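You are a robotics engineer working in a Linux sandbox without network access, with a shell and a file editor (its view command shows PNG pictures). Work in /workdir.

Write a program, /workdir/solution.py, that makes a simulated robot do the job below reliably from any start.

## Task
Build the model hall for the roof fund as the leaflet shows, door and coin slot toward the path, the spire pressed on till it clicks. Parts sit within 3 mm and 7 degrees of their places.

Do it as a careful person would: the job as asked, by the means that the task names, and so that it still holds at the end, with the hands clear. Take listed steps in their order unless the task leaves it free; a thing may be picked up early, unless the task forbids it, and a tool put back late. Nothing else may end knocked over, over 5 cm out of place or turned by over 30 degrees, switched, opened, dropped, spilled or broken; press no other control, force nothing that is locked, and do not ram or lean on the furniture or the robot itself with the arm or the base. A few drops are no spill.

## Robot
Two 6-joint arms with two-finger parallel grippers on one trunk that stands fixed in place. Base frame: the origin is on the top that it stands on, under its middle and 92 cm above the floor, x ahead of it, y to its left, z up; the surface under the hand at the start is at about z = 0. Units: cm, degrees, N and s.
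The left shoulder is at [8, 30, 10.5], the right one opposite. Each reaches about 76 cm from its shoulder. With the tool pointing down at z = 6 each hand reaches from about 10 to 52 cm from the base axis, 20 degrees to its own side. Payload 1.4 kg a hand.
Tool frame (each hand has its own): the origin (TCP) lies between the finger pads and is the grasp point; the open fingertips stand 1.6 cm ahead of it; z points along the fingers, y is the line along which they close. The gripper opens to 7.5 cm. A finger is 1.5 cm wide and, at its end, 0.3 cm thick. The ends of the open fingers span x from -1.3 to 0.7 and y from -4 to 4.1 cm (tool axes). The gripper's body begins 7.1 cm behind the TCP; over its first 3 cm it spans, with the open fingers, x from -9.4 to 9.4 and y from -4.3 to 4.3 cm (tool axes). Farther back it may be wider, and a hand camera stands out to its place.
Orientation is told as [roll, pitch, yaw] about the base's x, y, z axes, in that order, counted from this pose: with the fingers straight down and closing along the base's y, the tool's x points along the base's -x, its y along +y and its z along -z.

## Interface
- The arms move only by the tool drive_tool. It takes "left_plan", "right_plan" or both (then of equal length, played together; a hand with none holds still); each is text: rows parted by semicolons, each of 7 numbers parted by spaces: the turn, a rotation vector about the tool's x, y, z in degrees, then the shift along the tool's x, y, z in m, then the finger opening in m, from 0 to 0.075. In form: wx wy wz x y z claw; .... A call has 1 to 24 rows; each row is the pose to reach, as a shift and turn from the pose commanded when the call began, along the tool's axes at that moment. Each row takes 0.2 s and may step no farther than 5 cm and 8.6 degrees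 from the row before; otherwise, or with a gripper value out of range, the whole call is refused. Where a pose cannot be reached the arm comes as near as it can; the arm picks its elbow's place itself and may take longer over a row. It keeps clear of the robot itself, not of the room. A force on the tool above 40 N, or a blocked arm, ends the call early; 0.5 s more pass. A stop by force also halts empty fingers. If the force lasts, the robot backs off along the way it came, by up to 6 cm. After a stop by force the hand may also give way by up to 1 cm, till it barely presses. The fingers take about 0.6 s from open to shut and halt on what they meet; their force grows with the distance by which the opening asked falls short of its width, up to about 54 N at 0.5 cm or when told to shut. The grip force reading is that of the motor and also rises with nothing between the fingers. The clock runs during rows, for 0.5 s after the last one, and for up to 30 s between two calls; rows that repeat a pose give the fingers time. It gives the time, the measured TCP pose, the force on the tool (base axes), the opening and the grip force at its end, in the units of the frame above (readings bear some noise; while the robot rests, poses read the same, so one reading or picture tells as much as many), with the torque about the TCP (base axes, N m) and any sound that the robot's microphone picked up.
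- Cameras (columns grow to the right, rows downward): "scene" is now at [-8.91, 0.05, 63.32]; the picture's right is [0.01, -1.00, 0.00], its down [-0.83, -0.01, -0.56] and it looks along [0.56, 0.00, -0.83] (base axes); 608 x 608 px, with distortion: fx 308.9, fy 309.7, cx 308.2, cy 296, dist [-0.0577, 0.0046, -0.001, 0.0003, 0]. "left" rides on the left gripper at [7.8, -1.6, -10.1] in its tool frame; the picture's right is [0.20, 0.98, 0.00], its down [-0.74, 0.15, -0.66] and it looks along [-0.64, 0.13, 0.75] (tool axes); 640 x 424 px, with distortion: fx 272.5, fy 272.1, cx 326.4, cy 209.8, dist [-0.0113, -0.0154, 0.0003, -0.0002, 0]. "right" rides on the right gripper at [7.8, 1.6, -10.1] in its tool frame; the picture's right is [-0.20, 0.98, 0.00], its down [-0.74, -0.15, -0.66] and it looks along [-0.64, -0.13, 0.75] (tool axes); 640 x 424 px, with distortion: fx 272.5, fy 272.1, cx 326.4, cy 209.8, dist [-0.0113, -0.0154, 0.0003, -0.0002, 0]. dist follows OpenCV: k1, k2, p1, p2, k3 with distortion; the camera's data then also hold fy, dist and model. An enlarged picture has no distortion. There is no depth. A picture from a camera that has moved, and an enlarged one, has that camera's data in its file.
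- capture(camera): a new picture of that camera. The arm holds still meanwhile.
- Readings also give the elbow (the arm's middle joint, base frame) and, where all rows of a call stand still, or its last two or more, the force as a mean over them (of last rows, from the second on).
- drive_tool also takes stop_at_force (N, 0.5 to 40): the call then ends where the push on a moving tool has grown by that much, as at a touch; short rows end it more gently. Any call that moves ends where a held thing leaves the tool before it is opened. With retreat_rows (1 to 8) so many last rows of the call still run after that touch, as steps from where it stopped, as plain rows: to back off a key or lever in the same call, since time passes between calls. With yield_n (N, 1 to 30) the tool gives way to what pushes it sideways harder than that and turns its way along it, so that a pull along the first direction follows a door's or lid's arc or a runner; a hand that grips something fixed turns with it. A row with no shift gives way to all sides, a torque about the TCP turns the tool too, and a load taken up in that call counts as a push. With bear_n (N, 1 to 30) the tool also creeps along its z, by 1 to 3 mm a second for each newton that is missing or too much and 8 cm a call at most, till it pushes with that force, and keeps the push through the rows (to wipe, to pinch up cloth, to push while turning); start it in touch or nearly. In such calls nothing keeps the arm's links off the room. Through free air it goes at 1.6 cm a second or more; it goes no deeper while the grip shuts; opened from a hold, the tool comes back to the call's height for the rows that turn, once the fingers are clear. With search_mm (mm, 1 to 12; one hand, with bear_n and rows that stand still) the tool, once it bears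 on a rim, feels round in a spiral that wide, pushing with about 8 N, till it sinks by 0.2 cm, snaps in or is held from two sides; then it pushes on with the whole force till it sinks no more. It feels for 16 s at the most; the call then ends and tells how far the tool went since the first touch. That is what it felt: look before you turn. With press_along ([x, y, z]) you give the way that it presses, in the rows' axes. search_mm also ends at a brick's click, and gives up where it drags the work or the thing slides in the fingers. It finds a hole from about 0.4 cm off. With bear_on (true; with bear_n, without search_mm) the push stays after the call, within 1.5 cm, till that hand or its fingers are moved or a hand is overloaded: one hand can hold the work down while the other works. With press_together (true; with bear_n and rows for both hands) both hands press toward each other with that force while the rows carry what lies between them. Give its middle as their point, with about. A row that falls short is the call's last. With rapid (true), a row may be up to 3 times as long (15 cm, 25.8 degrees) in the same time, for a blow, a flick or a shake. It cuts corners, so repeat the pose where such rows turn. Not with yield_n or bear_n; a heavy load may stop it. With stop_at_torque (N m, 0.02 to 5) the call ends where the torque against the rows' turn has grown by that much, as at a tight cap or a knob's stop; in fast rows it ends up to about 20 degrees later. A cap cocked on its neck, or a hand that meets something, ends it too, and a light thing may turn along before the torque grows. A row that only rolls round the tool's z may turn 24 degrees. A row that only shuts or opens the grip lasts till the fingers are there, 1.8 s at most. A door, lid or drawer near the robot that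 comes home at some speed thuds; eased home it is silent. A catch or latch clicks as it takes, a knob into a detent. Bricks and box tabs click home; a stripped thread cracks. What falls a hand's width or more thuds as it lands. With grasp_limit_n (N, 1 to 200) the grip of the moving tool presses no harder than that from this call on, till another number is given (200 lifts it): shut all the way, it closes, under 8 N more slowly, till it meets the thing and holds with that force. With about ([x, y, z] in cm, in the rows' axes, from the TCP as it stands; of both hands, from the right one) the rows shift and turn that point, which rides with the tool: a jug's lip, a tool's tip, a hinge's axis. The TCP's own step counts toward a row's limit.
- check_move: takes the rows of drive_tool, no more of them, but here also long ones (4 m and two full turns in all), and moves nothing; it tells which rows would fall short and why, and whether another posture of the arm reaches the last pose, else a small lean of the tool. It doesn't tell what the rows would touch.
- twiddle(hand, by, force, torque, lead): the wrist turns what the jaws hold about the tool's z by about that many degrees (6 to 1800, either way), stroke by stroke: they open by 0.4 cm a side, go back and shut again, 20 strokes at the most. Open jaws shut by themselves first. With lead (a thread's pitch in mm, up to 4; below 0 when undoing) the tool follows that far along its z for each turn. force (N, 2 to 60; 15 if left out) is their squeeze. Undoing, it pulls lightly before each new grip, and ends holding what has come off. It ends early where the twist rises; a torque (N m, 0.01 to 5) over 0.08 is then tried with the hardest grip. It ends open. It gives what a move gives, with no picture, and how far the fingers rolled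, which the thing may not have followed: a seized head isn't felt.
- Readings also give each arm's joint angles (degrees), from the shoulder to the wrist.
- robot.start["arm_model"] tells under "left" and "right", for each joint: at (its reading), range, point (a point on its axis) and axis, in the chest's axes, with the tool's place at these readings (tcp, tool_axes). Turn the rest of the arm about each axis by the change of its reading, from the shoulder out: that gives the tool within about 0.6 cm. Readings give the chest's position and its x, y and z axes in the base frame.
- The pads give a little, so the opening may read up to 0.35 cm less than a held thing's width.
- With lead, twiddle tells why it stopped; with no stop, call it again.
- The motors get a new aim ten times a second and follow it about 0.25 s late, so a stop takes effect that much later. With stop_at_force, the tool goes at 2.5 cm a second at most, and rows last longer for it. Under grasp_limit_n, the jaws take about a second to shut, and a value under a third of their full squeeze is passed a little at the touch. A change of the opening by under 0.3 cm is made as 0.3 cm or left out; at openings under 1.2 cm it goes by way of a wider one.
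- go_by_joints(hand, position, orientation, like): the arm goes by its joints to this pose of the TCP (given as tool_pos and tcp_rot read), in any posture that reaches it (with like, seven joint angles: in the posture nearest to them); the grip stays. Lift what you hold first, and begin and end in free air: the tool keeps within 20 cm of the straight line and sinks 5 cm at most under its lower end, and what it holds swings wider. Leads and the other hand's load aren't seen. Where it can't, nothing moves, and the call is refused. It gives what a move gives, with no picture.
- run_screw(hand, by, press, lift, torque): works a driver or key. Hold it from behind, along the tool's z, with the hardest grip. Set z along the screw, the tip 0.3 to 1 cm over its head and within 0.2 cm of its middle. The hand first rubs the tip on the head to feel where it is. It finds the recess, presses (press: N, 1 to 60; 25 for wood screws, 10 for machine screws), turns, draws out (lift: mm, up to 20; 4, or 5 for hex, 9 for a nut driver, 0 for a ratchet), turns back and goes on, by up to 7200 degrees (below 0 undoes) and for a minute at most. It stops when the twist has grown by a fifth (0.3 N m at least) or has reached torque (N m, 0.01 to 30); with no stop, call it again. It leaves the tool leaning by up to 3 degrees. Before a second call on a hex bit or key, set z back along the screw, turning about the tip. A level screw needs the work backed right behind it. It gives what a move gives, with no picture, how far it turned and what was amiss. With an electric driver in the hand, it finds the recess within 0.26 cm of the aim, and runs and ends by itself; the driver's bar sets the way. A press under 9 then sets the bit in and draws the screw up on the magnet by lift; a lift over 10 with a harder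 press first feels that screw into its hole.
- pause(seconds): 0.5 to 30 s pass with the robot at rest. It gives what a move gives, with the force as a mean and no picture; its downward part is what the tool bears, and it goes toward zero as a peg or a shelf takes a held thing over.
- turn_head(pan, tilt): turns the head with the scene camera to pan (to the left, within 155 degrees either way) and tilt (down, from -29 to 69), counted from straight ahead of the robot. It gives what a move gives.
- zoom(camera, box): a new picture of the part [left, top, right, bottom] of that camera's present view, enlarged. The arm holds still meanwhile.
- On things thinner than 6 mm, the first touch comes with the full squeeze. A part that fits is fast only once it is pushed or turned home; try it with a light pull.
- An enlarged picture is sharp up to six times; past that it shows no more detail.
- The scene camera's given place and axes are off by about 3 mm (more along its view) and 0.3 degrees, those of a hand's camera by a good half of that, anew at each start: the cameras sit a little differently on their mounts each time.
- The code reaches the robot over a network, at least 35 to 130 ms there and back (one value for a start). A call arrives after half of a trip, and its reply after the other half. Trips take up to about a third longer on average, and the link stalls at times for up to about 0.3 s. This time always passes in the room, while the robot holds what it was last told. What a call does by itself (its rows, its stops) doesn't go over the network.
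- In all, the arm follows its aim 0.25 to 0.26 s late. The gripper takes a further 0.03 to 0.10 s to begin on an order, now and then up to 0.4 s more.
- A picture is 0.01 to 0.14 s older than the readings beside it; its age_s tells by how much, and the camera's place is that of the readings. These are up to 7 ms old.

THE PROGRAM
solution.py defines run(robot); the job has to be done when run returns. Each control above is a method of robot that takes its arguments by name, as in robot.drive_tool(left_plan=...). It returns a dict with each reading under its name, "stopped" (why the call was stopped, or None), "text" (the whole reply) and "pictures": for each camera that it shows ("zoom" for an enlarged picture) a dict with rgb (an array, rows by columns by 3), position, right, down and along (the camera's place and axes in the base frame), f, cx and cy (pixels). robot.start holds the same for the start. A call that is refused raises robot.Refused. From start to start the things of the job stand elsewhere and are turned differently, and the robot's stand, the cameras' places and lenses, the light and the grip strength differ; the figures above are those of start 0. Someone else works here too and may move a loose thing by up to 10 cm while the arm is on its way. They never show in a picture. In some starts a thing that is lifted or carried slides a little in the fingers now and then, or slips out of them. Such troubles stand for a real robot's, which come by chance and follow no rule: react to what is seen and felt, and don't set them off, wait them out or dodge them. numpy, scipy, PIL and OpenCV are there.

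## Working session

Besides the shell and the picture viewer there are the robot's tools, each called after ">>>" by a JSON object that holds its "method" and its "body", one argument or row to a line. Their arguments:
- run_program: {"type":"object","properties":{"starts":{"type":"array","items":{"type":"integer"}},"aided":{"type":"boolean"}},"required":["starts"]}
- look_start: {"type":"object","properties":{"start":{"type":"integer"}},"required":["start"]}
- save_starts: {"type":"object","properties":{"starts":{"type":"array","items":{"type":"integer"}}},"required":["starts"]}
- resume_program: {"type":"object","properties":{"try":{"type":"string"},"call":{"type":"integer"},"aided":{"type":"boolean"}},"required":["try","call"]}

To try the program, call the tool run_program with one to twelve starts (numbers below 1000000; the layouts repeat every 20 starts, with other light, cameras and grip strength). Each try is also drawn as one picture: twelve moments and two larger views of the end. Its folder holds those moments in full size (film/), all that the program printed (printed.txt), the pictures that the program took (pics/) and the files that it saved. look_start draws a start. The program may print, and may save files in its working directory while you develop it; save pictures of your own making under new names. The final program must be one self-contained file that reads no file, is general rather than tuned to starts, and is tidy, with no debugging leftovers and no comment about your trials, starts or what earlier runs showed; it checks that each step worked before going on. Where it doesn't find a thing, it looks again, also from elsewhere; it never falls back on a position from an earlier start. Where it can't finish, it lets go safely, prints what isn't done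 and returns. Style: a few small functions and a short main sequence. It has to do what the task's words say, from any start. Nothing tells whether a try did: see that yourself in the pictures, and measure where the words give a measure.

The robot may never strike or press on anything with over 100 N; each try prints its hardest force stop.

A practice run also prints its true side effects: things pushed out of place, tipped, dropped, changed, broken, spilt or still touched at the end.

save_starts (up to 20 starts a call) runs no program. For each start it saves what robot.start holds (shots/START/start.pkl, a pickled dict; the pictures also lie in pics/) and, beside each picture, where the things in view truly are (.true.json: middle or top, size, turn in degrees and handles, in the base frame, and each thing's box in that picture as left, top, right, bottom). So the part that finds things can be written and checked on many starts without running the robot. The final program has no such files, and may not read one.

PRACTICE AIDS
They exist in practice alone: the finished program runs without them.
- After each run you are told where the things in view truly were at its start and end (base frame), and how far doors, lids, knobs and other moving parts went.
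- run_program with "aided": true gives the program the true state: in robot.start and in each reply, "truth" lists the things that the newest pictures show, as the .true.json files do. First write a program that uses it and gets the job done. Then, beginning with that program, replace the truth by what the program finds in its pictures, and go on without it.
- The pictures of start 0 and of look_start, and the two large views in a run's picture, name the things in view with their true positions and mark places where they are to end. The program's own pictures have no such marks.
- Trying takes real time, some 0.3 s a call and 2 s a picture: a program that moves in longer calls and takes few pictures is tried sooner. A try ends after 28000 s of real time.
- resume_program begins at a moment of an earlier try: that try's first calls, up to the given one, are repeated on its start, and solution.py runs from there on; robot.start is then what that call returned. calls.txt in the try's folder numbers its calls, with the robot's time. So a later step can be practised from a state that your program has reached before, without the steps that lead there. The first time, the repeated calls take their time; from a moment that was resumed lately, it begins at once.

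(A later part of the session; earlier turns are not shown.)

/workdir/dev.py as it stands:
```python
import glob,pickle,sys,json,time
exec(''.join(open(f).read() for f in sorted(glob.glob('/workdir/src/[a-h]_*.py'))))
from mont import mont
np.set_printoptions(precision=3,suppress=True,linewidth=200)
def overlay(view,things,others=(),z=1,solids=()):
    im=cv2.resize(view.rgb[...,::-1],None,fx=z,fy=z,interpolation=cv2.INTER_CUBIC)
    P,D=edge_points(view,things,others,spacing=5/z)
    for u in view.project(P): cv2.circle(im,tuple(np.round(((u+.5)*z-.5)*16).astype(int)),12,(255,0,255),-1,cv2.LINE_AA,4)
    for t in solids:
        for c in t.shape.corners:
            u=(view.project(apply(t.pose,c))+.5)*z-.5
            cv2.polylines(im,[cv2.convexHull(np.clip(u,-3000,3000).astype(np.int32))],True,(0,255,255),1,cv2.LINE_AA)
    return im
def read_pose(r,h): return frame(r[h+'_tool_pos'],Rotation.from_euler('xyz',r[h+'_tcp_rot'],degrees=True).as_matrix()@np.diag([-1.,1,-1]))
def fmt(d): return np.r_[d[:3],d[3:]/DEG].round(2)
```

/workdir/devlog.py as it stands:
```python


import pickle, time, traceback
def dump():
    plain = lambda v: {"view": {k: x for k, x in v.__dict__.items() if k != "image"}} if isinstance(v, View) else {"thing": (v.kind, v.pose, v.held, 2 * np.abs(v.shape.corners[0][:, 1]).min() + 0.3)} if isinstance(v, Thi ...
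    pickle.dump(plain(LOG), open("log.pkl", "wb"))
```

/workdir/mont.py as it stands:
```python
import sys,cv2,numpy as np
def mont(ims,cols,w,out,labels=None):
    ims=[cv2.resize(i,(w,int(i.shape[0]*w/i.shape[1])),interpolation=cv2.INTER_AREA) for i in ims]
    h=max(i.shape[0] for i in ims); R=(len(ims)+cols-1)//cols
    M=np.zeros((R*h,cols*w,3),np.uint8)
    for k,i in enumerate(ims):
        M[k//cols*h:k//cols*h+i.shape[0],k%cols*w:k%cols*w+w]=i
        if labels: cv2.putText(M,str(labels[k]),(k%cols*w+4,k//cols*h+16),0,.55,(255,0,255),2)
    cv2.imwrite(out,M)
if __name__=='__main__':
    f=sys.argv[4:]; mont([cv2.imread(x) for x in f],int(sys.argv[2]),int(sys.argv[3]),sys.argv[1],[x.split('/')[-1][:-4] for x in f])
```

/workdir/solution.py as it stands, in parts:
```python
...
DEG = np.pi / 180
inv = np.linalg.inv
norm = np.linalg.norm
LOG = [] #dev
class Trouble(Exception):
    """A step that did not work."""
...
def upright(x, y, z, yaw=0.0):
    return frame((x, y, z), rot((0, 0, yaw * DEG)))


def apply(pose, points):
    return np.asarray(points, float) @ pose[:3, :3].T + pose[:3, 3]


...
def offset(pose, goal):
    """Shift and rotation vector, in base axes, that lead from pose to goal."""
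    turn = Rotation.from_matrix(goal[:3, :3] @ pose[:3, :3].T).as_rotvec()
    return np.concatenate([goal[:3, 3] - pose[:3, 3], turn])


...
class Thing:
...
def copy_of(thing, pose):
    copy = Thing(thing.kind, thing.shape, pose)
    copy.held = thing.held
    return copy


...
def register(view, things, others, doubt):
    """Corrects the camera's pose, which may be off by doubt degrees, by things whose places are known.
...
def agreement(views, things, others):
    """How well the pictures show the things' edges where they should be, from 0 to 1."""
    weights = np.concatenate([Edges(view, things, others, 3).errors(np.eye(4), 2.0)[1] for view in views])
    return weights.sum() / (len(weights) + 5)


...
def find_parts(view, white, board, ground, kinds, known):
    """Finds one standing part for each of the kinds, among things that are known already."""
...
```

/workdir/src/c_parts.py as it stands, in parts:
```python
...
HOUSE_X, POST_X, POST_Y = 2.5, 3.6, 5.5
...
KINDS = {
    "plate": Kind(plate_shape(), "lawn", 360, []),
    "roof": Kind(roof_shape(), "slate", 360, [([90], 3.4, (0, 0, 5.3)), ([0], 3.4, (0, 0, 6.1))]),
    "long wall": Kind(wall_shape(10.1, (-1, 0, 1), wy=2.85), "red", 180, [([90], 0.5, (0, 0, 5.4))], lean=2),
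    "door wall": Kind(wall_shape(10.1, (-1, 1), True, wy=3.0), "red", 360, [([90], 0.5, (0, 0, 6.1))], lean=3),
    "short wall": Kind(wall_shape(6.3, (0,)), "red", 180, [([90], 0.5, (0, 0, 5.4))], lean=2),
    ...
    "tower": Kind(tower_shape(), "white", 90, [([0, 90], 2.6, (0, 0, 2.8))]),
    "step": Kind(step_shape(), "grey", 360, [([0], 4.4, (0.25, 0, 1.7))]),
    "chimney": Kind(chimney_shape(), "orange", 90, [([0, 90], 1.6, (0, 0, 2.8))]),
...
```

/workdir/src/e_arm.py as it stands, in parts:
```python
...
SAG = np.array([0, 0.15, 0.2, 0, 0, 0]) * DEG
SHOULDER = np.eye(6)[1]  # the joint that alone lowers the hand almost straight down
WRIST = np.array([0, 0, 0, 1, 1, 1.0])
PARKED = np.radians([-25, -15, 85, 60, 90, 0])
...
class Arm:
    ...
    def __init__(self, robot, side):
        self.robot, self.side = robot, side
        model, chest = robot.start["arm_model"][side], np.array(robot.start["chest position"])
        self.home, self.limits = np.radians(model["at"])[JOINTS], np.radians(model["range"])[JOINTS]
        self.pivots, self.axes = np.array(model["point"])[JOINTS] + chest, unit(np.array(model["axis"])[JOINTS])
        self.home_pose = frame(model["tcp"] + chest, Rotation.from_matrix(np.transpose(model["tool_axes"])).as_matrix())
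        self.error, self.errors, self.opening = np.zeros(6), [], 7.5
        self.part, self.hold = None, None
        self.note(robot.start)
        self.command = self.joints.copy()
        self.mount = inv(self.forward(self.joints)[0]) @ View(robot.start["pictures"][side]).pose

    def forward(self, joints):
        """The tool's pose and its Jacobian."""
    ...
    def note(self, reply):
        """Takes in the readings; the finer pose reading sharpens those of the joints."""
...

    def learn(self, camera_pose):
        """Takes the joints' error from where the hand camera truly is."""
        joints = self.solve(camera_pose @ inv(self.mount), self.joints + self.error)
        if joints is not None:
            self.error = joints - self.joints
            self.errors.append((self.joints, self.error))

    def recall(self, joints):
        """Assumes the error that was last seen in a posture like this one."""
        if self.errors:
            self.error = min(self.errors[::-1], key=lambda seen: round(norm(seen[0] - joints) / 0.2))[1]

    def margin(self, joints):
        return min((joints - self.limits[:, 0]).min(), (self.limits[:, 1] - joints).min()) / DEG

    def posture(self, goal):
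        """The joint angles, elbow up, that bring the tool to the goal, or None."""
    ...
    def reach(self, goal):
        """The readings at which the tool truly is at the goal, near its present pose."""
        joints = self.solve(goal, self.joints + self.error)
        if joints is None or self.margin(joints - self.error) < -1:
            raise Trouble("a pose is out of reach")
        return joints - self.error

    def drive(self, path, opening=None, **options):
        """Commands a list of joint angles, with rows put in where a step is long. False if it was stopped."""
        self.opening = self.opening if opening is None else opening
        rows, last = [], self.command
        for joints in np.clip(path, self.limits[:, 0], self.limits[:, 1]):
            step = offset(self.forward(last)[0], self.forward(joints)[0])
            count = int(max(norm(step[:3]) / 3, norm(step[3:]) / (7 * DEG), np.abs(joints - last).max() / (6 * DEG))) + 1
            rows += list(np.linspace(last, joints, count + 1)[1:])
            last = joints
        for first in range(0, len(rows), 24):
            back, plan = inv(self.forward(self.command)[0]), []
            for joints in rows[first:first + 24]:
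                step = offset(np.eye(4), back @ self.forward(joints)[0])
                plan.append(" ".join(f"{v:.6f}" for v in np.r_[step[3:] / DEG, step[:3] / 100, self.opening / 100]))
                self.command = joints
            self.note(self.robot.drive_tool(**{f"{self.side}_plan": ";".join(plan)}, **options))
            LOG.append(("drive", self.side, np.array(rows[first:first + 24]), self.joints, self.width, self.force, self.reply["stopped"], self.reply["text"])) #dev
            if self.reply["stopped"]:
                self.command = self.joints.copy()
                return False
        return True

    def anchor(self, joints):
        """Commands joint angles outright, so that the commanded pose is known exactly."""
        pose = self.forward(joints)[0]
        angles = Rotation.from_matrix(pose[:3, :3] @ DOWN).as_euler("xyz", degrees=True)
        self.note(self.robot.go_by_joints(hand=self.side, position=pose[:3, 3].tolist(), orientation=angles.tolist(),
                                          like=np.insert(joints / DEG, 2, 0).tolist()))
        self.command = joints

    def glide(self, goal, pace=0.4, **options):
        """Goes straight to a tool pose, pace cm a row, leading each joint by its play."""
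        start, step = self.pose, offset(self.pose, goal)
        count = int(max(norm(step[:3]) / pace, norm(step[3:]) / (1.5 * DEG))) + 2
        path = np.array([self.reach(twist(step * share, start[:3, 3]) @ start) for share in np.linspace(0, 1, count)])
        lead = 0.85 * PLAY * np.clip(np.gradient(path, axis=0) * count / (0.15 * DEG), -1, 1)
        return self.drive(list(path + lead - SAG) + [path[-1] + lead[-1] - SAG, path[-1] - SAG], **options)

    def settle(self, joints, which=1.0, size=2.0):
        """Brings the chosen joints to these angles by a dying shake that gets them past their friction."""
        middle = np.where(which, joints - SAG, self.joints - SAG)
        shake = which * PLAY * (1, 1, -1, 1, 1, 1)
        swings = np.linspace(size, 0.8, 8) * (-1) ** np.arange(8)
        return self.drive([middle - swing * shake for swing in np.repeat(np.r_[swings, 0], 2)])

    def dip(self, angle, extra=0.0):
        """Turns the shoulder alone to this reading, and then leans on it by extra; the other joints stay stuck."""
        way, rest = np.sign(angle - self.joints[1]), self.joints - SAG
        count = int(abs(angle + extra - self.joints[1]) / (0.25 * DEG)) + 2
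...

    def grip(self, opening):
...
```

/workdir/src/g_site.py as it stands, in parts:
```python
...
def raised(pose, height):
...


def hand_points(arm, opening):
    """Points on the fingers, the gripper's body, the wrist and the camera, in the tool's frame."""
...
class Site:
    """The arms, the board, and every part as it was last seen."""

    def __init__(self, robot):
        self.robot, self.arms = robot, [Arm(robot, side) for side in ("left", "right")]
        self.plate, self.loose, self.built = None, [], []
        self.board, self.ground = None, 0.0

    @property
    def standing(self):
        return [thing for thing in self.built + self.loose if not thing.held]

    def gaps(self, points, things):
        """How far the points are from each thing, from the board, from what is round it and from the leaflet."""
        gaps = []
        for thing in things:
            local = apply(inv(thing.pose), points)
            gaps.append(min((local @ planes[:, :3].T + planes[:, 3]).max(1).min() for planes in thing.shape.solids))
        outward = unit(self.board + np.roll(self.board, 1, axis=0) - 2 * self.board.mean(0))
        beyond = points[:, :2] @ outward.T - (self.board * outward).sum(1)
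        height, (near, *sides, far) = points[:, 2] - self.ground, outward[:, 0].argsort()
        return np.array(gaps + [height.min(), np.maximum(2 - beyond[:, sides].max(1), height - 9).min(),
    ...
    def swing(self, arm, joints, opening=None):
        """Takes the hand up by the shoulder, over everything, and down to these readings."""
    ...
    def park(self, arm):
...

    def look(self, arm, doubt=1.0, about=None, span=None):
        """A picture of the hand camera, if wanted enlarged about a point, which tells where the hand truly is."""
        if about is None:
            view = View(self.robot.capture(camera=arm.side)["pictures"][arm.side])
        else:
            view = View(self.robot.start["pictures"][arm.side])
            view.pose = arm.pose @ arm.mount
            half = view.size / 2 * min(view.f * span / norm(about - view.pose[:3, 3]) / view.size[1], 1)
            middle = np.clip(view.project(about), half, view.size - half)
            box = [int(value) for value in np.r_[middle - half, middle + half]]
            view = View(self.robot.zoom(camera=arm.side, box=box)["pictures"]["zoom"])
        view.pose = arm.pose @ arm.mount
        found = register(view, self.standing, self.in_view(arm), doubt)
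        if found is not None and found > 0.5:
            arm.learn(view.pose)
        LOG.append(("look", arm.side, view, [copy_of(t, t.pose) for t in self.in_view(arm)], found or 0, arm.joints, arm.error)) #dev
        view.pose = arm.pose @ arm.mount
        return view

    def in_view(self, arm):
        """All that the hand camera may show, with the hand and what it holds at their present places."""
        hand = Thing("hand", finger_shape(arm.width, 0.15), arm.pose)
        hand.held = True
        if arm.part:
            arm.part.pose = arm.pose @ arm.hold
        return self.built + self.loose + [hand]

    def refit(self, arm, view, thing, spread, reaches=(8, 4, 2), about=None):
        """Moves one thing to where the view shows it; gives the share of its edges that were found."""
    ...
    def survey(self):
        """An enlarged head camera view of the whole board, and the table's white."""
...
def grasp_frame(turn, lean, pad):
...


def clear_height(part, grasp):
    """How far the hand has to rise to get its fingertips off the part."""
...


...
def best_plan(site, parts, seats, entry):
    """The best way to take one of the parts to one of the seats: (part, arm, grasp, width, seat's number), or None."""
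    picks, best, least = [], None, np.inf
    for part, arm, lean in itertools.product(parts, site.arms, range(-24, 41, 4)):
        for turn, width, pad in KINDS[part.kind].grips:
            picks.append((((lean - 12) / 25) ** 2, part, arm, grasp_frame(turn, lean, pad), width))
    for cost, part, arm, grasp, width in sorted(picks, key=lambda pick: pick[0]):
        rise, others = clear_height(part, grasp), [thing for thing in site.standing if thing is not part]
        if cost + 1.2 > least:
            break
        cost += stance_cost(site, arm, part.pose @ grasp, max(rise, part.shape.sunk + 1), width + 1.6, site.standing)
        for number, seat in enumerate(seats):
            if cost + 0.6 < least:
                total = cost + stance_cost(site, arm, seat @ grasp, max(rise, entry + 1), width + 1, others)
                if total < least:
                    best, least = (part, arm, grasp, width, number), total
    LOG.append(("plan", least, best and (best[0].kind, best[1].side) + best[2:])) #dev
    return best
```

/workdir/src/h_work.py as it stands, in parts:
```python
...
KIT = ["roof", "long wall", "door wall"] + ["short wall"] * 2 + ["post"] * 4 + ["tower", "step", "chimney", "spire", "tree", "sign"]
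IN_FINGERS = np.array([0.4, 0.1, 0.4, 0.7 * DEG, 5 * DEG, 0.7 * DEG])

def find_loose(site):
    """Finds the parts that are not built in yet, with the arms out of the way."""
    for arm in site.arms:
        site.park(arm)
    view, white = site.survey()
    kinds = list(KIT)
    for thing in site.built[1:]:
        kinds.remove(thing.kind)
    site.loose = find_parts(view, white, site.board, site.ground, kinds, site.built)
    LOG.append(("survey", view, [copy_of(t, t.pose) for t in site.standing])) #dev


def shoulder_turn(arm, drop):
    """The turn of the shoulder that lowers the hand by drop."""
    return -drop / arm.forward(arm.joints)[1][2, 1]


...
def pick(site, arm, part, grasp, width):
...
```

View /workdir/pics/m.png

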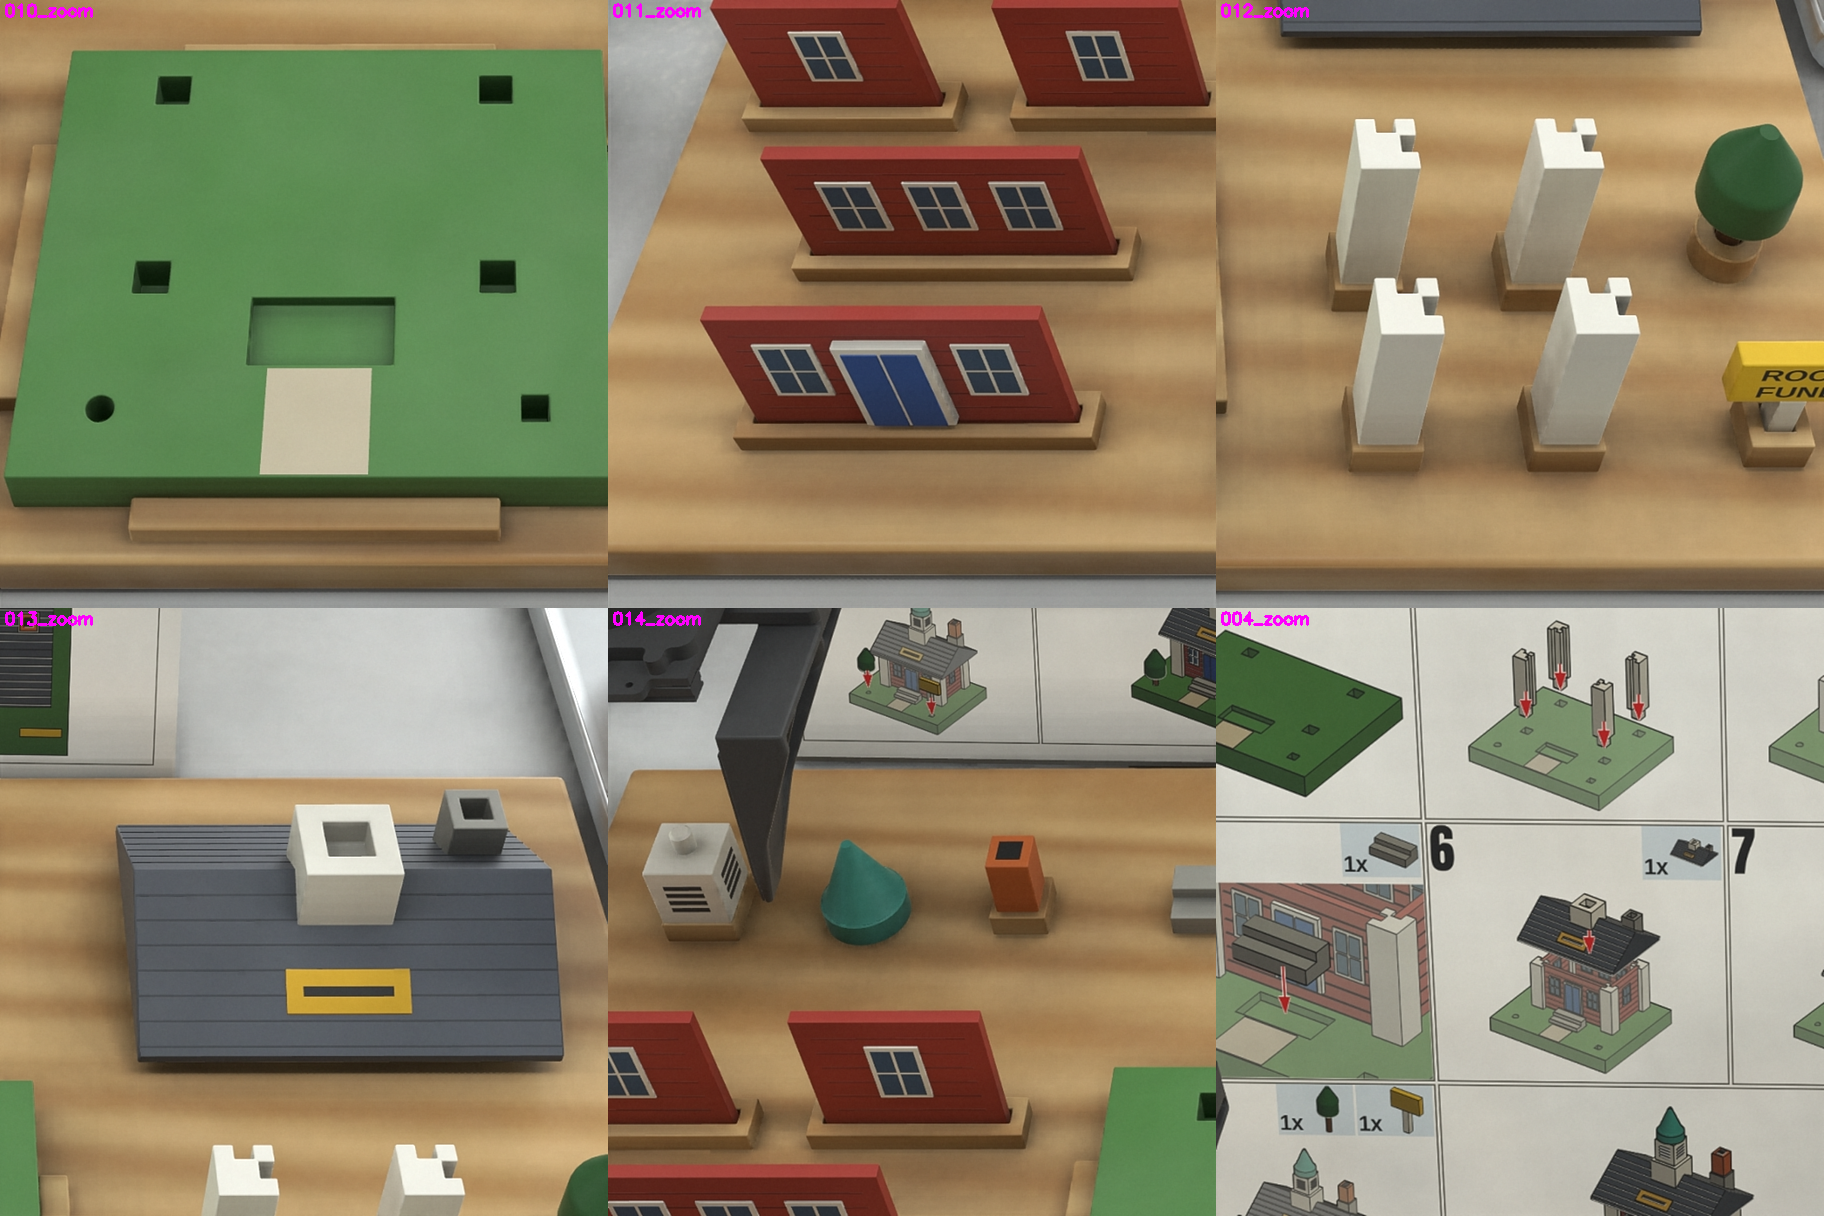

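```bash
cd /workdir
python3 - <<'E'
s=open('src/e_arm.py').read()
s=s.replace('''        self.part, self.hold = None, None
''','''        self.part, self.hold, self.other = None, None, None
''')
s=s.replace('''                self.command = self.joints.copy()
                return False''','''                self.other.note(self.reply)
                self.command, self.other.command = self.joints.copy(), self.other.joints.copy()
                return False''')
s=s.replace('''    def drive(self, path''','''    def trim(self, goal):
        """The readings that bring the held part nearest to the goal by the shoulder and the wrist alone."""
        joints, free = self.joints.copy(), np.flatnonzero(SHOULDER + WRIST)
        weights = 1 / np.array([0.01, 0.01, 0.01, DEG, DEG, 0.2 * DEG])
        for _ in range(3):
            pose, rows = self.forward(joints + self.error)
            held = pose @ self.hold
            rows[:3] += np.cross(rows[3:].T, held[:3, 3] - pose[:3, 3]).T
            joints[free] += np.linalg.lstsq(rows[:, free] * weights[:, None], offset(held, goal) * weights, rcond=None)[0]
        return joints

    def drive(self, path''')
s=s.replace('''    def learn(self''','''    @property
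    def load(self):
        """The pose of the held part."""
        return self.pose @ self.hold

    def learn(self''')
open('src/e_arm.py','w').write(s)
s=open('src/g_site.py').read()
s=s.replace('''        self.plate, self.loose''','''        self.arms[0].other, self.arms[1].other = self.arms[::-1]
        self.plate, self.loose''')
s=s.replace("register(view, self.standing, self.in_view(arm), doubt)","register(view, self.standing if about is None else self.built, self.in_view(arm), doubt)")
s=s.replace("arm.part.pose = arm.pose @ arm.hold","arm.part.pose = arm.load")
s=s.replace('''(part, arm, grasp, width, seat's number), or None."""''','''(cost, part, arm, grasp, width, seat's number), or None."""''')
s=s.replace("best, least = (part, arm, grasp, width, number), total","best, least = (total, part, arm, grasp, width, number), total")
s=s.replace("best and (best[0].kind, best[1].side) + best[2:]","best and (best[1].kind, best[2].side) + best[3:]")
open('src/g_site.py','w').write(s)
s=open('src/c_parts.py').read()
s=s.replace('''"red", 360, [([90], 0.5, (0, 0, 6.1))]''','''"red", 360, [([90], 0.8, (-0.14, 0, 5.0))]''')
s=s.replace("(0.25, 0, 1.7)","(0.1, 0, 1.6)")
open('src/c_parts.py','w').write(s)
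s=open('src/h_work.py').read()
a=s.index('def find_loose'); b=s.index('def shoulder_turn')
s=s[:a]+'''def find_loose(site):
    """Finds the parts that are not built in yet, with the arms out of the way."""
    for arm in site.arms:
        site.park(arm)
    view, white = site.survey()
    site.loose = [part for part in site.loose if agreement([view], [part], site.standing) > 0.55]
    kinds = list(KIT)
    for thing in site.standing[1:]:
        kinds.remove(thing.kind)
    site.loose += find_parts(view, white, site.board, site.ground, kinds, site.standing)
    LOG.append(("survey", view, [copy_of(t, t.pose) for t in site.standing])) #dev


'''+s[b:]
open('src/h_work.py','w').write(s)
E
cat > src/i_place.py <<'E'


# ---------------------------------------------------------------- placing

class Seat:
    """A place for a kind of part on a built one; depth is the way from the first touch to home."""

    def __init__(self, kind, base, place, depth, yaw=0):
        self.kind, self.base, self.place, self.depth, self.yaw = kind, base, place, depth, yaw

    def turned(self, angle):
        return Seat(self.kind, self.base, self.place, self.depth, self.yaw + angle)

    def alike(self):
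        return [self.turned(angle) for angle in range(0, 360, max(KINDS[self.kind].period, 30))]

    def nominal(self, site):
        return next(thing for thing in site.built if thing.kind == self.base).pose @ upright(*self.place, self.yaw)

    def mates(self, site):
        """The built parts that guide this one, but for the plate."""
        if self.kind.endswith("wall"):
            posts = [thing for thing in site.built if thing.kind == "post"]
            return sorted(posts, key=lambda post: norm(post.pose[:2, 3] - self.nominal(site)[:2, 3]))[:2]
        return [thing for thing in site.built[1:] if thing.kind == self.base]

    def pose(self, site):
        pose = self.nominal(site)
        if self.kind.endswith("wall"):
            one, other = (apply(inv(pose) @ post.pose, (0, 0, 8)) for post in self.mates(site))
            pose = pose @ upright(*(one + other)[:2] / 2, 0, -(one[0] - other[0]) / (one[1] - other[1]) / DEG)
        return pose


def check_hold(site, arm, view):
    """Sees how the part lies in the fingers."""
    found = site.refit(arm, view, arm.part, IN_FINGERS, about=arm.pose)
    if found < 0.4:
        raise Trouble(f"the {arm.part.kind} is not seen in the fingers")


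def sight(site, arm, seat, doubt=1.0, close=False):
    """Looks at the held part and its seat; gives the part's pose at the mouth of the seat."""
    size = np.ptp(np.vstack(arm.part.shape.corners), axis=0)
    about = apply(arm.load, (0, 0, 0.25 * size[2])) if close else None
    view = site.look(arm, doubt, about, 6 + size[1])
    for mate in seat.mates(site):
        site.refit(arm, view, mate, BUILT_IN, (3, 2))
    check_hold(site, arm, view)
    return raised(seat.pose(site), seat.depth)


def side_miss(arm, mouth):
    """How far the held part's foot would miss the mouth if the shoulder lowered it."""
    turn = shoulder_turn(arm, arm.load[2, 3] - mouth[2, 3])
    there = arm.forward(arm.joints + arm.error + SHOULDER * turn)[0] @ arm.hold
    corners = np.vstack(arm.part.shape.corners)
    foot = corners[corners[:, 2] < 0.01] * (KINDS[arm.part.kind].period > 1)
    LOG.append(("miss", offset(there, mouth), arm.load[2, 3] - mouth[2, 3])) #dev
    return norm((apply(there, foot) - apply(mouth, foot))[:, :2], axis=1).max()


def line_up(site, arm, seat):
    """Brings the held part just over the mouth of its seat."""
    mouth = sight(site, arm, seat)
    for _ in range(2):
        goal = arm.reach(mouth @ inv(arm.hold))
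        arm.settle(goal - SHOULDER * shoulder_turn(arm, 1.0))
        mouth = sight(site, arm, seat)
        if norm(offset(arm.load, mouth)[:2]) < 0.45:
            break
    arm.dip(arm.joints[1] + shoulder_turn(arm, arm.load[2, 3] - mouth[2, 3] - 0.55))
    for _ in range(5):
        mouth = sight(site, arm, seat, close=True)
        if side_miss(arm, mouth) < 0.06:
            break
        arm.settle(arm.trim(mouth), WRIST, size=1.6)
    return mouth


def enter(site, arm, seat):
    """Gets the held part's foot into its seat."""
    for _ in range(5):
        mouth = line_up(site, arm, seat)
        way = min(seat.depth, 0.6)
        arm.dip(arm.joints[1] + shoulder_turn(arm, arm.load[2, 3] - mouth[2, 3] + way), 0.4 * DEG)
        mouth = sight(site, arm, seat, close=True)
        LOG.append(("entered", offset(mouth, arm.load))) #dev
        if mouth[2, 3] - arm.load[2, 3] > 0.5 * way - 0.1 * (way == 0):
            return
        arm.glide(raised(arm.pose, 1.2))
    raise Trouble(f"the {seat.kind} did not go into its place")


def lower(site, arm, seat):
    """Slides the held part home."""
    for _ in range(7):
        height = arm.load[2, 3] - seat.pose(site)[2, 3]
        if height < 0.08:
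            return
        arm.glide(raised(seat.pose(site), max(height - 2.2, -0.25)) @ inv(arm.hold), pace=0.2)
        sight(site, arm, seat)
        LOG.append(("lowered", offset(seat.pose(site), arm.load))) #dev
        if arm.load[2, 3] - seat.pose(site)[2, 3] > height - 0.1:
            return


def release(site, arm, width):
    """Opens the fingers, lifts them clear and sees where the part has come to rest."""
    part, grasp = arm.part, inv(arm.hold)
    arm.drive([arm.joints - SAG] * 2)
    part.pose = arm.load
    arm.part, part.held = None, False
    arm.grip(width + 1)
    arm.glide(raised(arm.pose, clear_height(part, grasp)), pace=0.3)
    return site.refit(arm, site.look(arm), part, [0.2, 0.2, 0.2, 2 * DEG, 2 * DEG, 4 * DEG])


def place(site, arm, seat, width):
    part, over = arm.part, lambda height: raised(seat.pose(site), seat.depth + height) @ inv(arm.hold)
    check_hold(site, arm, site.look(arm))
    above = arm.posture(over(1.0))
    arm.recall(above)
    site.swing(arm, above - arm.error - SHOULDER * 5 * DEG)
    sight(site, arm, seat, doubt=7)
    arm.glide(over(1.3), pace=0.6)
    enter(site, arm, seat)
    lower(site, arm, seat)
    if seat.kind == "spire":
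        press(site, arm)
    found = release(site, arm, width)
    miss = offset(seat.nominal(site), part.pose)
    LOG.append(("placed " + seat.kind, found, miss)) #dev
    if found < 0.4 or norm(miss[:2]) > 0.3:
        raise Trouble(f"the {seat.kind} does not sit in its place")


def press(site, arm):
    down = arm.forward(arm.command)[0][:3, :3].T @ (0, 0, -1)
    arm.drive([arm.command] * 20, bear_n=28, press_along=down.tolist())
    LOG.append(("pressed", arm.reply["text"])) #dev
    arm.command = arm.joints.copy()
E
sed -i 's/^IN_FINGERS = .*/&\nBUILT_IN = np.array([0.03, 0.03, 0.01, 0.2 * DEG, 0.2 * DEG, 1 * DEG])/' src/h_work.py
cat > src/j_main.py <<'E'


# ---------------------------------------------------------------- the leaflet's steps

FRONT, BACK = HOUSE_X - POST_X, HOUSE_X + POST_X
LEAFLET = [Seat("post", "plate", (x, y, 0.6), 1.4, yaw) for x, y, yaw in
           ((BACK, -POST_Y, 180), (BACK, POST_Y, -90), (FRONT, -POST_Y, 90), (FRONT, POST_Y, 0))] + [
    Seat("short wall", "plate", (HOUSE_X, POST_Y, 2), 6.6, 90),
    Seat("short wall", "plate", (HOUSE_X, -POST_Y, 2), 6.6, 90),
    Seat("long wall", "plate", (BACK, 0, 2), 6.6),
    Seat("door wall", "plate", (FRONT, 0, 2), 6.6),
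    Seat("step", "plate", (-3.05, 0, 1.5), 0.5),
    Seat("roof", "plate", (HOUSE_X, 0, 7.8), 0.8),
    Seat("chimney", "roof", (2.6, -5.2, 4.2), 1.0),
    Seat("tower", "roof", (0, 0, 5.39), 1.0),
    Seat("spire", "tower", (0, 0, 3.8), 1.0),
    Seat("tree", "plate", (-5.6, 6.6, 0.5), 1.5),
    Seat("sign", "plate", (-5.6, -6.6, 0.5), 1.5)]


def plan_for(site, parts, seats):
    plan = best_plan(site, parts, [seat.pose(site) for seat in seats], seats[0].depth)
    return plan and plan[:-1] + (seats[plan[-1]],)


def detour(site, parts, seat):
    """A plan that sets a part down where it can be taken anew for its seat, or None."""
    rest = Seat("step", "plate", (-6.2, 0, 2), 0) if seat.kind == "step" else seat
    plans = []
    for angle in (0, 90, -90):
        first = plan_for(site, parts, [rest.turned(angle)])
        if first:
            part, pose = first[1], first[1].pose
            part.pose = first[-1].pose(site)
            second = plan_for(site, [part], seat.alike())
            part.pose = pose
            if second:
                plans.append((first[0] + second[0], first))
    return min(plans, key=lambda plan: plan[0])[1] if plans else None


def transfer(site, plan):
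    _, part, arm, grasp, width, seat = plan
    site.park(arm.other)
    pick(site, arm, part, grasp, width)
    place(site, arm, seat, width)
    return part


def fit_in(site, seat):
    parts = [part for part in site.loose if part.kind == seat.kind]
    if not parts:
        raise Trouble(f"no {seat.kind} was found")
    plan = plan_for(site, parts, seat.alike())
    if plan is None:
        first = detour(site, parts, seat)
        plan = first and plan_for(site, [transfer(site, first)], seat.alike())
    if plan is None:
        raise Trouble(f"no way was found to bring the {seat.kind} to its place")
    part = transfer(site, plan)
    site.loose.remove(part)
    site.built.append(part)


def recover(site):
    """Lets go, gets the hands clear and looks for the parts anew."""
    for arm in site.arms:
        if arm.part:
            raise Trouble("stuck with a part") #dev
        if norm(arm.joints - PARKED) > 10 * DEG:
            arm.grip(min(max(arm.opening, arm.width + 1), 7.5))
            arm.glide(raised(arm.pose, 2))
    find_loose(site)


def build(site, seat):
    for _ in range(4):
        try:
            return fit_in(site, seat)
        except Trouble as trouble:
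            print(trouble)
            LOG.append(("trouble", str(trouble))) #dev
            recover(site)
    raise Trouble(f"the {seat.kind} could not be built in")


def begin(site):
    for arm in site.arms:
        arm.anchor(arm.joints - SHOULDER * 20 * DEG)
        arm.anchor(PARKED)
    site.robot.turn_head(pan=0, tilt=55)
    find_loose(site)
E
cat > devrun.py <<'E'

def run(robot):
    site = Site(robot)
    try:
        begin(site)
        for number, seat in enumerate(LEAFLET[:STEPS]):
            LOG.append(("step", number, site.arms[0].reply["t"], site.arms[1].reply["t"]))
            build(site, seat)
            dump()
        for arm in site.arms: site.park(arm)
    except Exception:
        print(traceback.format_exc()[-400:])
    dump()
E
cat > mk.sh <<'E'
#!/bin/bash
cd /workdir; (cat src/[a-z]_*.py devlog.py devrun.py; echo "STEPS = ${1:-15}") > solution.py; python3 -c "import ast;ast.parse(open('solution.py').read())"
E
chmod +x mk.sh; sed -i 's/\[a-h\]_/[a-z]_/' dev.py
cat > tplan.py <<'E'
from dev import *
def layout(off):
    class R: start=pickle.load(open('shots/0/start.pkl','rb'))
    S=Site(R); S.ground=2; S.board=np.array([[19.2,36.6],[19.2,-25.9],[53,-25.9],[53,36.6]])+off
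    mk=lambda k,x,y:Thing(k,KINDS[k].shape,upright(x+off[0],y+off[1],2))
    S.plate=mk('plate',29.3,5.2); S.built=[S.plate]
    S.loose=[mk(*a) for a in [('post',23.8,-9.8),('post',23.8,-15.3),('post',29.3,-9.8),('post',29.3,-15.3),('door wall',23.8,25.2),('long wall',29.8,25.2),('short wall',35.8,21.2),('short wall',35.8,30.7),('roof',44.3,-15.3),('tower',45.8,31.2),('chimney',45.8,19.2),('step',45.8,11.2),('sign',23.8,-21.8),('tree',30.3,-21.8),('spire',45.8,25.2)]]
    return S
def fake(S,plan):
    c,p,a,g,w,seat=plan; ang=lambda P:(np.arctan2(-P[0,1],P[1,1])/DEG).round(); P=seat.pose(S)
    print('   %-10s %.2f %s lean %.0f yaw %.0f->%.0f'%(p.kind,c,a.side,np.arcsin(-g[2,0])/DEG,ang(p.pose@g),ang(P@g)),(a.posture(p.pose@g)/DEG).round()[3:],(a.posture(P@g)/DEG).round()[3:],'%.1fs'%(time.time()-t))
    p.pose=P; return p
if __name__=='__main__':
  import dev
  dev.transfer=fake
  for off in eval(sys.argv[1]):
    S=layout(np.array(off)); print(off)
    for seat in LEAFLET[slice(*map(int,sys.argv[2:] or [15]))]:
        t=time.time(); fit_in(S,seat)
E
python3 tplan.py "[(0,0),(0,-10),(-5,10)]" 9
```

```text
(0, 0)
   post       1.76 right lean 16 yaw 90->-0 [ 55.  79. -41.] [ 64. 101.  45.] 11.7s
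   post       1.96 right lean 16 yaw 90->-0 [ 64.  79. -44.] [ 64. 101.  45.] 12.2s
   post       2.22 left lean 20 yaw -0->-90 [ 71. 108.  60.] [ 59.  73. -58.] 2.0s
   post       1.58 right lean 16 yaw -0->90 [ 56. 100.  39.] [ 58.  80. -36.] 0.7s
   post       1.85 right lean 20 yaw 90->90 [ 57.  73. -59.] [ 61.  80. -28.] 0.6s
   short wall 2.04 left lean 16 yaw -90->-0 [ 63.  75. -74.] [ 58. 100.  36.] 0.9s
   short wall 2.34 left lean 20 yaw 90->-0 [ 68. 110.  92.] [ 62. 106.  50.] 0.5s
   long wall  1.86 left lean 20 yaw -90->-90 [ 64.  70. -82.] [ 61.  74. -50.] 0.4s
   door wall  1.55 left lean 16 yaw -90->-90 [ 66.  74. -76.] [ 59.  79. -41.] 0.2sTraceback (most recent call last):
  File "/workdir/tplan.py", line 19, in <module>
    t=time.time(); fit_in(S,seat)
                   ~~~~~~^^^^^^^^
  File "<string>", line 1165, in fit_in
dev.Trouble: no way was found to bring the step to its place
```

```bash
cd /workdir && cat > t1.py <<'E'
from tplan import *
import dev
for off in [(0,0),(0,-10),(-5,10)]:
  S=layout(np.array(off))
  for seat in LEAFLET[:8]:
    p=[p for p in S.loose if p.kind==seat.kind][0]; p.pose=seat.pose(S); S.loose.remove(p); S.built.append(p)
  step=[p for p in S.loose if p.kind=='step'][0]; oth=[t for t in S.standing if t is not step]
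  print(off)
  for name,P in(('seat',LEAFLET[8].pose(S)),('rest',Seat("step", "plate", (-6.2, 0, 2), 0).pose(S)),('src',step.pose)):
    for a in S.arms:
      for turn,w,pad in KINDS['step'].grips:
        row=[]
        for lean in range(-24,49,8):
            g=grasp_frame(turn,lean,pad); q=a.posture(P@g); pts=apply(P@g,hand_points(a,w+1))
            row.append('%3d/%5.2f'%(-99 if q is None else a.margin(q),S.gaps(pts,oth).min()))
        print(name,a.side[0],'%3d'%turn,' '.join(row))
E
python3 t1.py
```

```text
(0, 0)
seat l   0   5/-0.28  11/-0.40  18/-0.20  24/-0.19  30/-0.21  36/-0.23  41/-0.21  47/-0.21  49/ 0.01  44/ 0.06
seat l 180   5/-0.02   2/ 0.00   0/ 0.04  -4/ 0.10  -8/-0.06 -13/-0.21 -17/-0.19 -22/-0.19 -27/-0.24 -33/-0.24
seat r   0  -7/-0.28   1/-0.40   8/-0.20  15/-0.19  22/-0.21  27/-0.23  33/-0.21  38/-0.21  43/ 0.01  42/ 0.06
seat r 180  11/-0.02   9/ 0.00   6/ 0.04   3/ 0.10   0/-0.06  -3/-0.21  -8/-0.19 -12/-0.19 -19/-0.24 -33/-0.24
rest l   0   8/-0.24  14/-0.24  19/-0.19  25/-0.06  30/ 0.17  34/ 0.50  39/ 0.48  43/ 0.49  47/ 0.51  42/ 0.56
rest l 180  12/ 0.48   9/ 0.50   5/ 0.54   0/ 0.60  -3/ 0.54  -8/ 0.50 -13/-0.18 -19/ 0.01 -24/-0.24 -30/-0.24
rest r   0  -1/-0.24   5/-0.24  11/-0.19  17/-0.06  22/ 0.17  27/ 0.50  31/ 0.48  35/ 0.49  39/ 0.51  41/ 0.56
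rest r 180  17/ 0.48  14/ 0.50  11/ 0.54   8/ 0.60   4/ 0.54   0/ 0.50  -4/-0.07  -9/ 0.01 -14/-0.24 -23/-0.24
src l   0 -99/-8.63 -99/-6.30 -99/-3.70   7/-2.20  22/-1.07  34/-0.26  46/-0.13  58/-0.46  64/-0.16  55/-0.97
src l 180 -31/-0.39 -31/-0.19 -32/-0.69 -34/-2.07 -35/-3.65 -37/-5.03 -40/-6.17 -99/-7.05 -99/-7.66 -99/-8.95
src r   0 -99/-8.63 -99/-6.30 -99/-3.70 -99/-2.20 -99/-1.07 -99/-0.15 -99/-0.19 -99/-0.19  37/-0.19  51/-0.96
src r 180  -9/-0.39  -9/-0.19 -99/-0.70 -99/-2.09 -99/-3.70 -99/-5.09 -99/-6.25 -99/-7.14 -99/-7.76 -99/-8.95
(0, -10)
seat l   0  -6/-0.28   2/-0.40   9/-0.20  16/-0.19  22/-0.21  28/-0.23  33/-0.21  38/-0.21  44/ 0.01  42/ 0.06
seat l 180  11/-0.02   9/ 0.00   6/ 0.04   3/ 0.10   0/-0.06  -3/-0.21  -8/-0.19 -13/-0.19 -18/-0.24 -32/-0.24
seat r   0   4/-0.28  11/-0.40  18/-0.20  24/-0.19  30/-0.21  36/-0.23  41/-0.21  47/-0.21  50/ 0.01  44/ 0.06
seat r 180   6/-0.02   2/ 0.00   0/ 0.04  -4/ 0.10  -8/-0.06 -12/-0.21 -17/-0.19 -22/-0.19 -27/-0.24 -32/-0.24
rest l   0   0/-0.24   6/-0.24  12/-0.19  17/-0.06  22/ 0.17  27/ 0.50  31/ 0.48  35/ 0.49  39/ 0.51  41/ 0.56
rest l 180  17/ 0.48  14/ 0.50  11/ 0.54   7/ 0.60   4/ 0.54   0/ 0.50  -4/-0.18  -9/ 0.01 -15/-0.24 -22/-0.24
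rest r   0   7/-0.24  13/-0.24  19/-0.19  24/-0.06  29/ 0.17  34/ 0.50  38/ 0.48  42/ 0.49  46/ 0.51  42/ 0.56
rest r 180  13/ 0.48   9/ 0.50   5/ 0.54   1/ 0.60  -3/ 0.54  -8/ 0.50 -13/-0.07 -18/ 0.01 -24/-0.24 -30/-0.24
src l   0 -99/-8.63 -99/-6.30 -99/-3.70 -99/-2.20   4/-1.07  22/-0.26  36/-0.13  48/-0.46  60/-0.16  57/-0.97
src l 180 -19/-0.39 -20/-0.19 -21/-0.69 -22/-2.07 -25/-3.65 -99/-5.03 -99/-6.17 -99/-7.05 -99/-7.66 -99/-8.95
src r   0 -99/-8.63 -99/-6.30 -99/-3.70 -99/-2.20 -99/-1.07  17/-0.15  32/-0.19  45/-0.19  57/-0.19  55/-0.96
src r 180 -17/-0.39 -17/-0.19 -19/-0.70 -20/-2.09 -22/-3.70 -99/-5.09 -99/-6.25 -99/-7.14 -99/-7.76 -99/-8.95
(-5, 10)
seat l   0  13/-0.28  18/-0.40  23/-0.20  27/-0.19  32/-0.21  36/-0.23  38/-0.21  33/-0.21  29/ 0.01  26/ 0.06
seat l 180  10/-0.02   4/ 0.00  -2/ 0.04  -8/ 0.10 -14/-0.06 -20/-0.21 -25/-0.19 -30/-0.19 -35/-0.24 -40/-0.24
seat r   0 -99/-0.28 -99/-0.40 -99/-0.20  -2/-0.19   5/-0.21  11/-0.23  16/-0.21  20/-0.21  23/ 0.01  26/ 0.06
seat r 180  21/-0.02  17/ 0.00  13/ 0.04   8/ 0.10   2/-0.06  -5/-0.21 -99/-0.19 -99/-0.19 -99/-0.24 -99/-0.24
rest l   0  14/-0.24  18/-0.24  22/-0.19  26/-0.06  29/ 0.17  32/ 0.50  34/ 0.48  33/ 0.49  31/ 0.51  28/ 0.56
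rest l 180  23/ 0.48  15/ 0.50   7/ 0.54   0/ 0.60  -6/ 0.54 -13/ 0.50 -20/-0.18 -26/ 0.01 -32/-0.24 -37/-0.24
rest r   0 -99/-0.24 -99/-0.24  -4/-0.19   2/-0.06   7/ 0.17  11/ 0.50  14/ 0.48  17/ 0.49  18/ 0.51  19/ 0.56
rest r 180  18/ 0.48  16/ 0.50  12/ 0.54   9/ 0.60   4/ 0.54  -1/ 0.50  -9/-0.07 -99/ 0.01 -99/-0.24 -99/-0.24
src l   0 -12/-8.63   0/-6.30  12/-3.70  22/-2.20  33/-1.07  44/-0.26  54/-0.13  51/-0.46  43/-0.16  34/-0.97
src l 180 -43/-0.39 -43/-0.19 -44/-0.69 -45/-2.07 -47/-3.65 -48/-5.03 -50/-6.17 -51/-7.05 -53/-7.66 -54/-8.95
src r   0 -99/-8.63 -99/-6.30 -99/-3.70 -99/-2.20 -99/-1.07 -99/-0.15 -99/-0.19 -99/-0.19 -99/-0.19 -99/-0.96
src r 180 -99/-0.39 -99/-0.19 -99/-0.70 -99/-2.09 -99/-3.70 -99/-5.09 -99/-6.25 -99/-7.14 -99/-7.76 -99/-8.95
```

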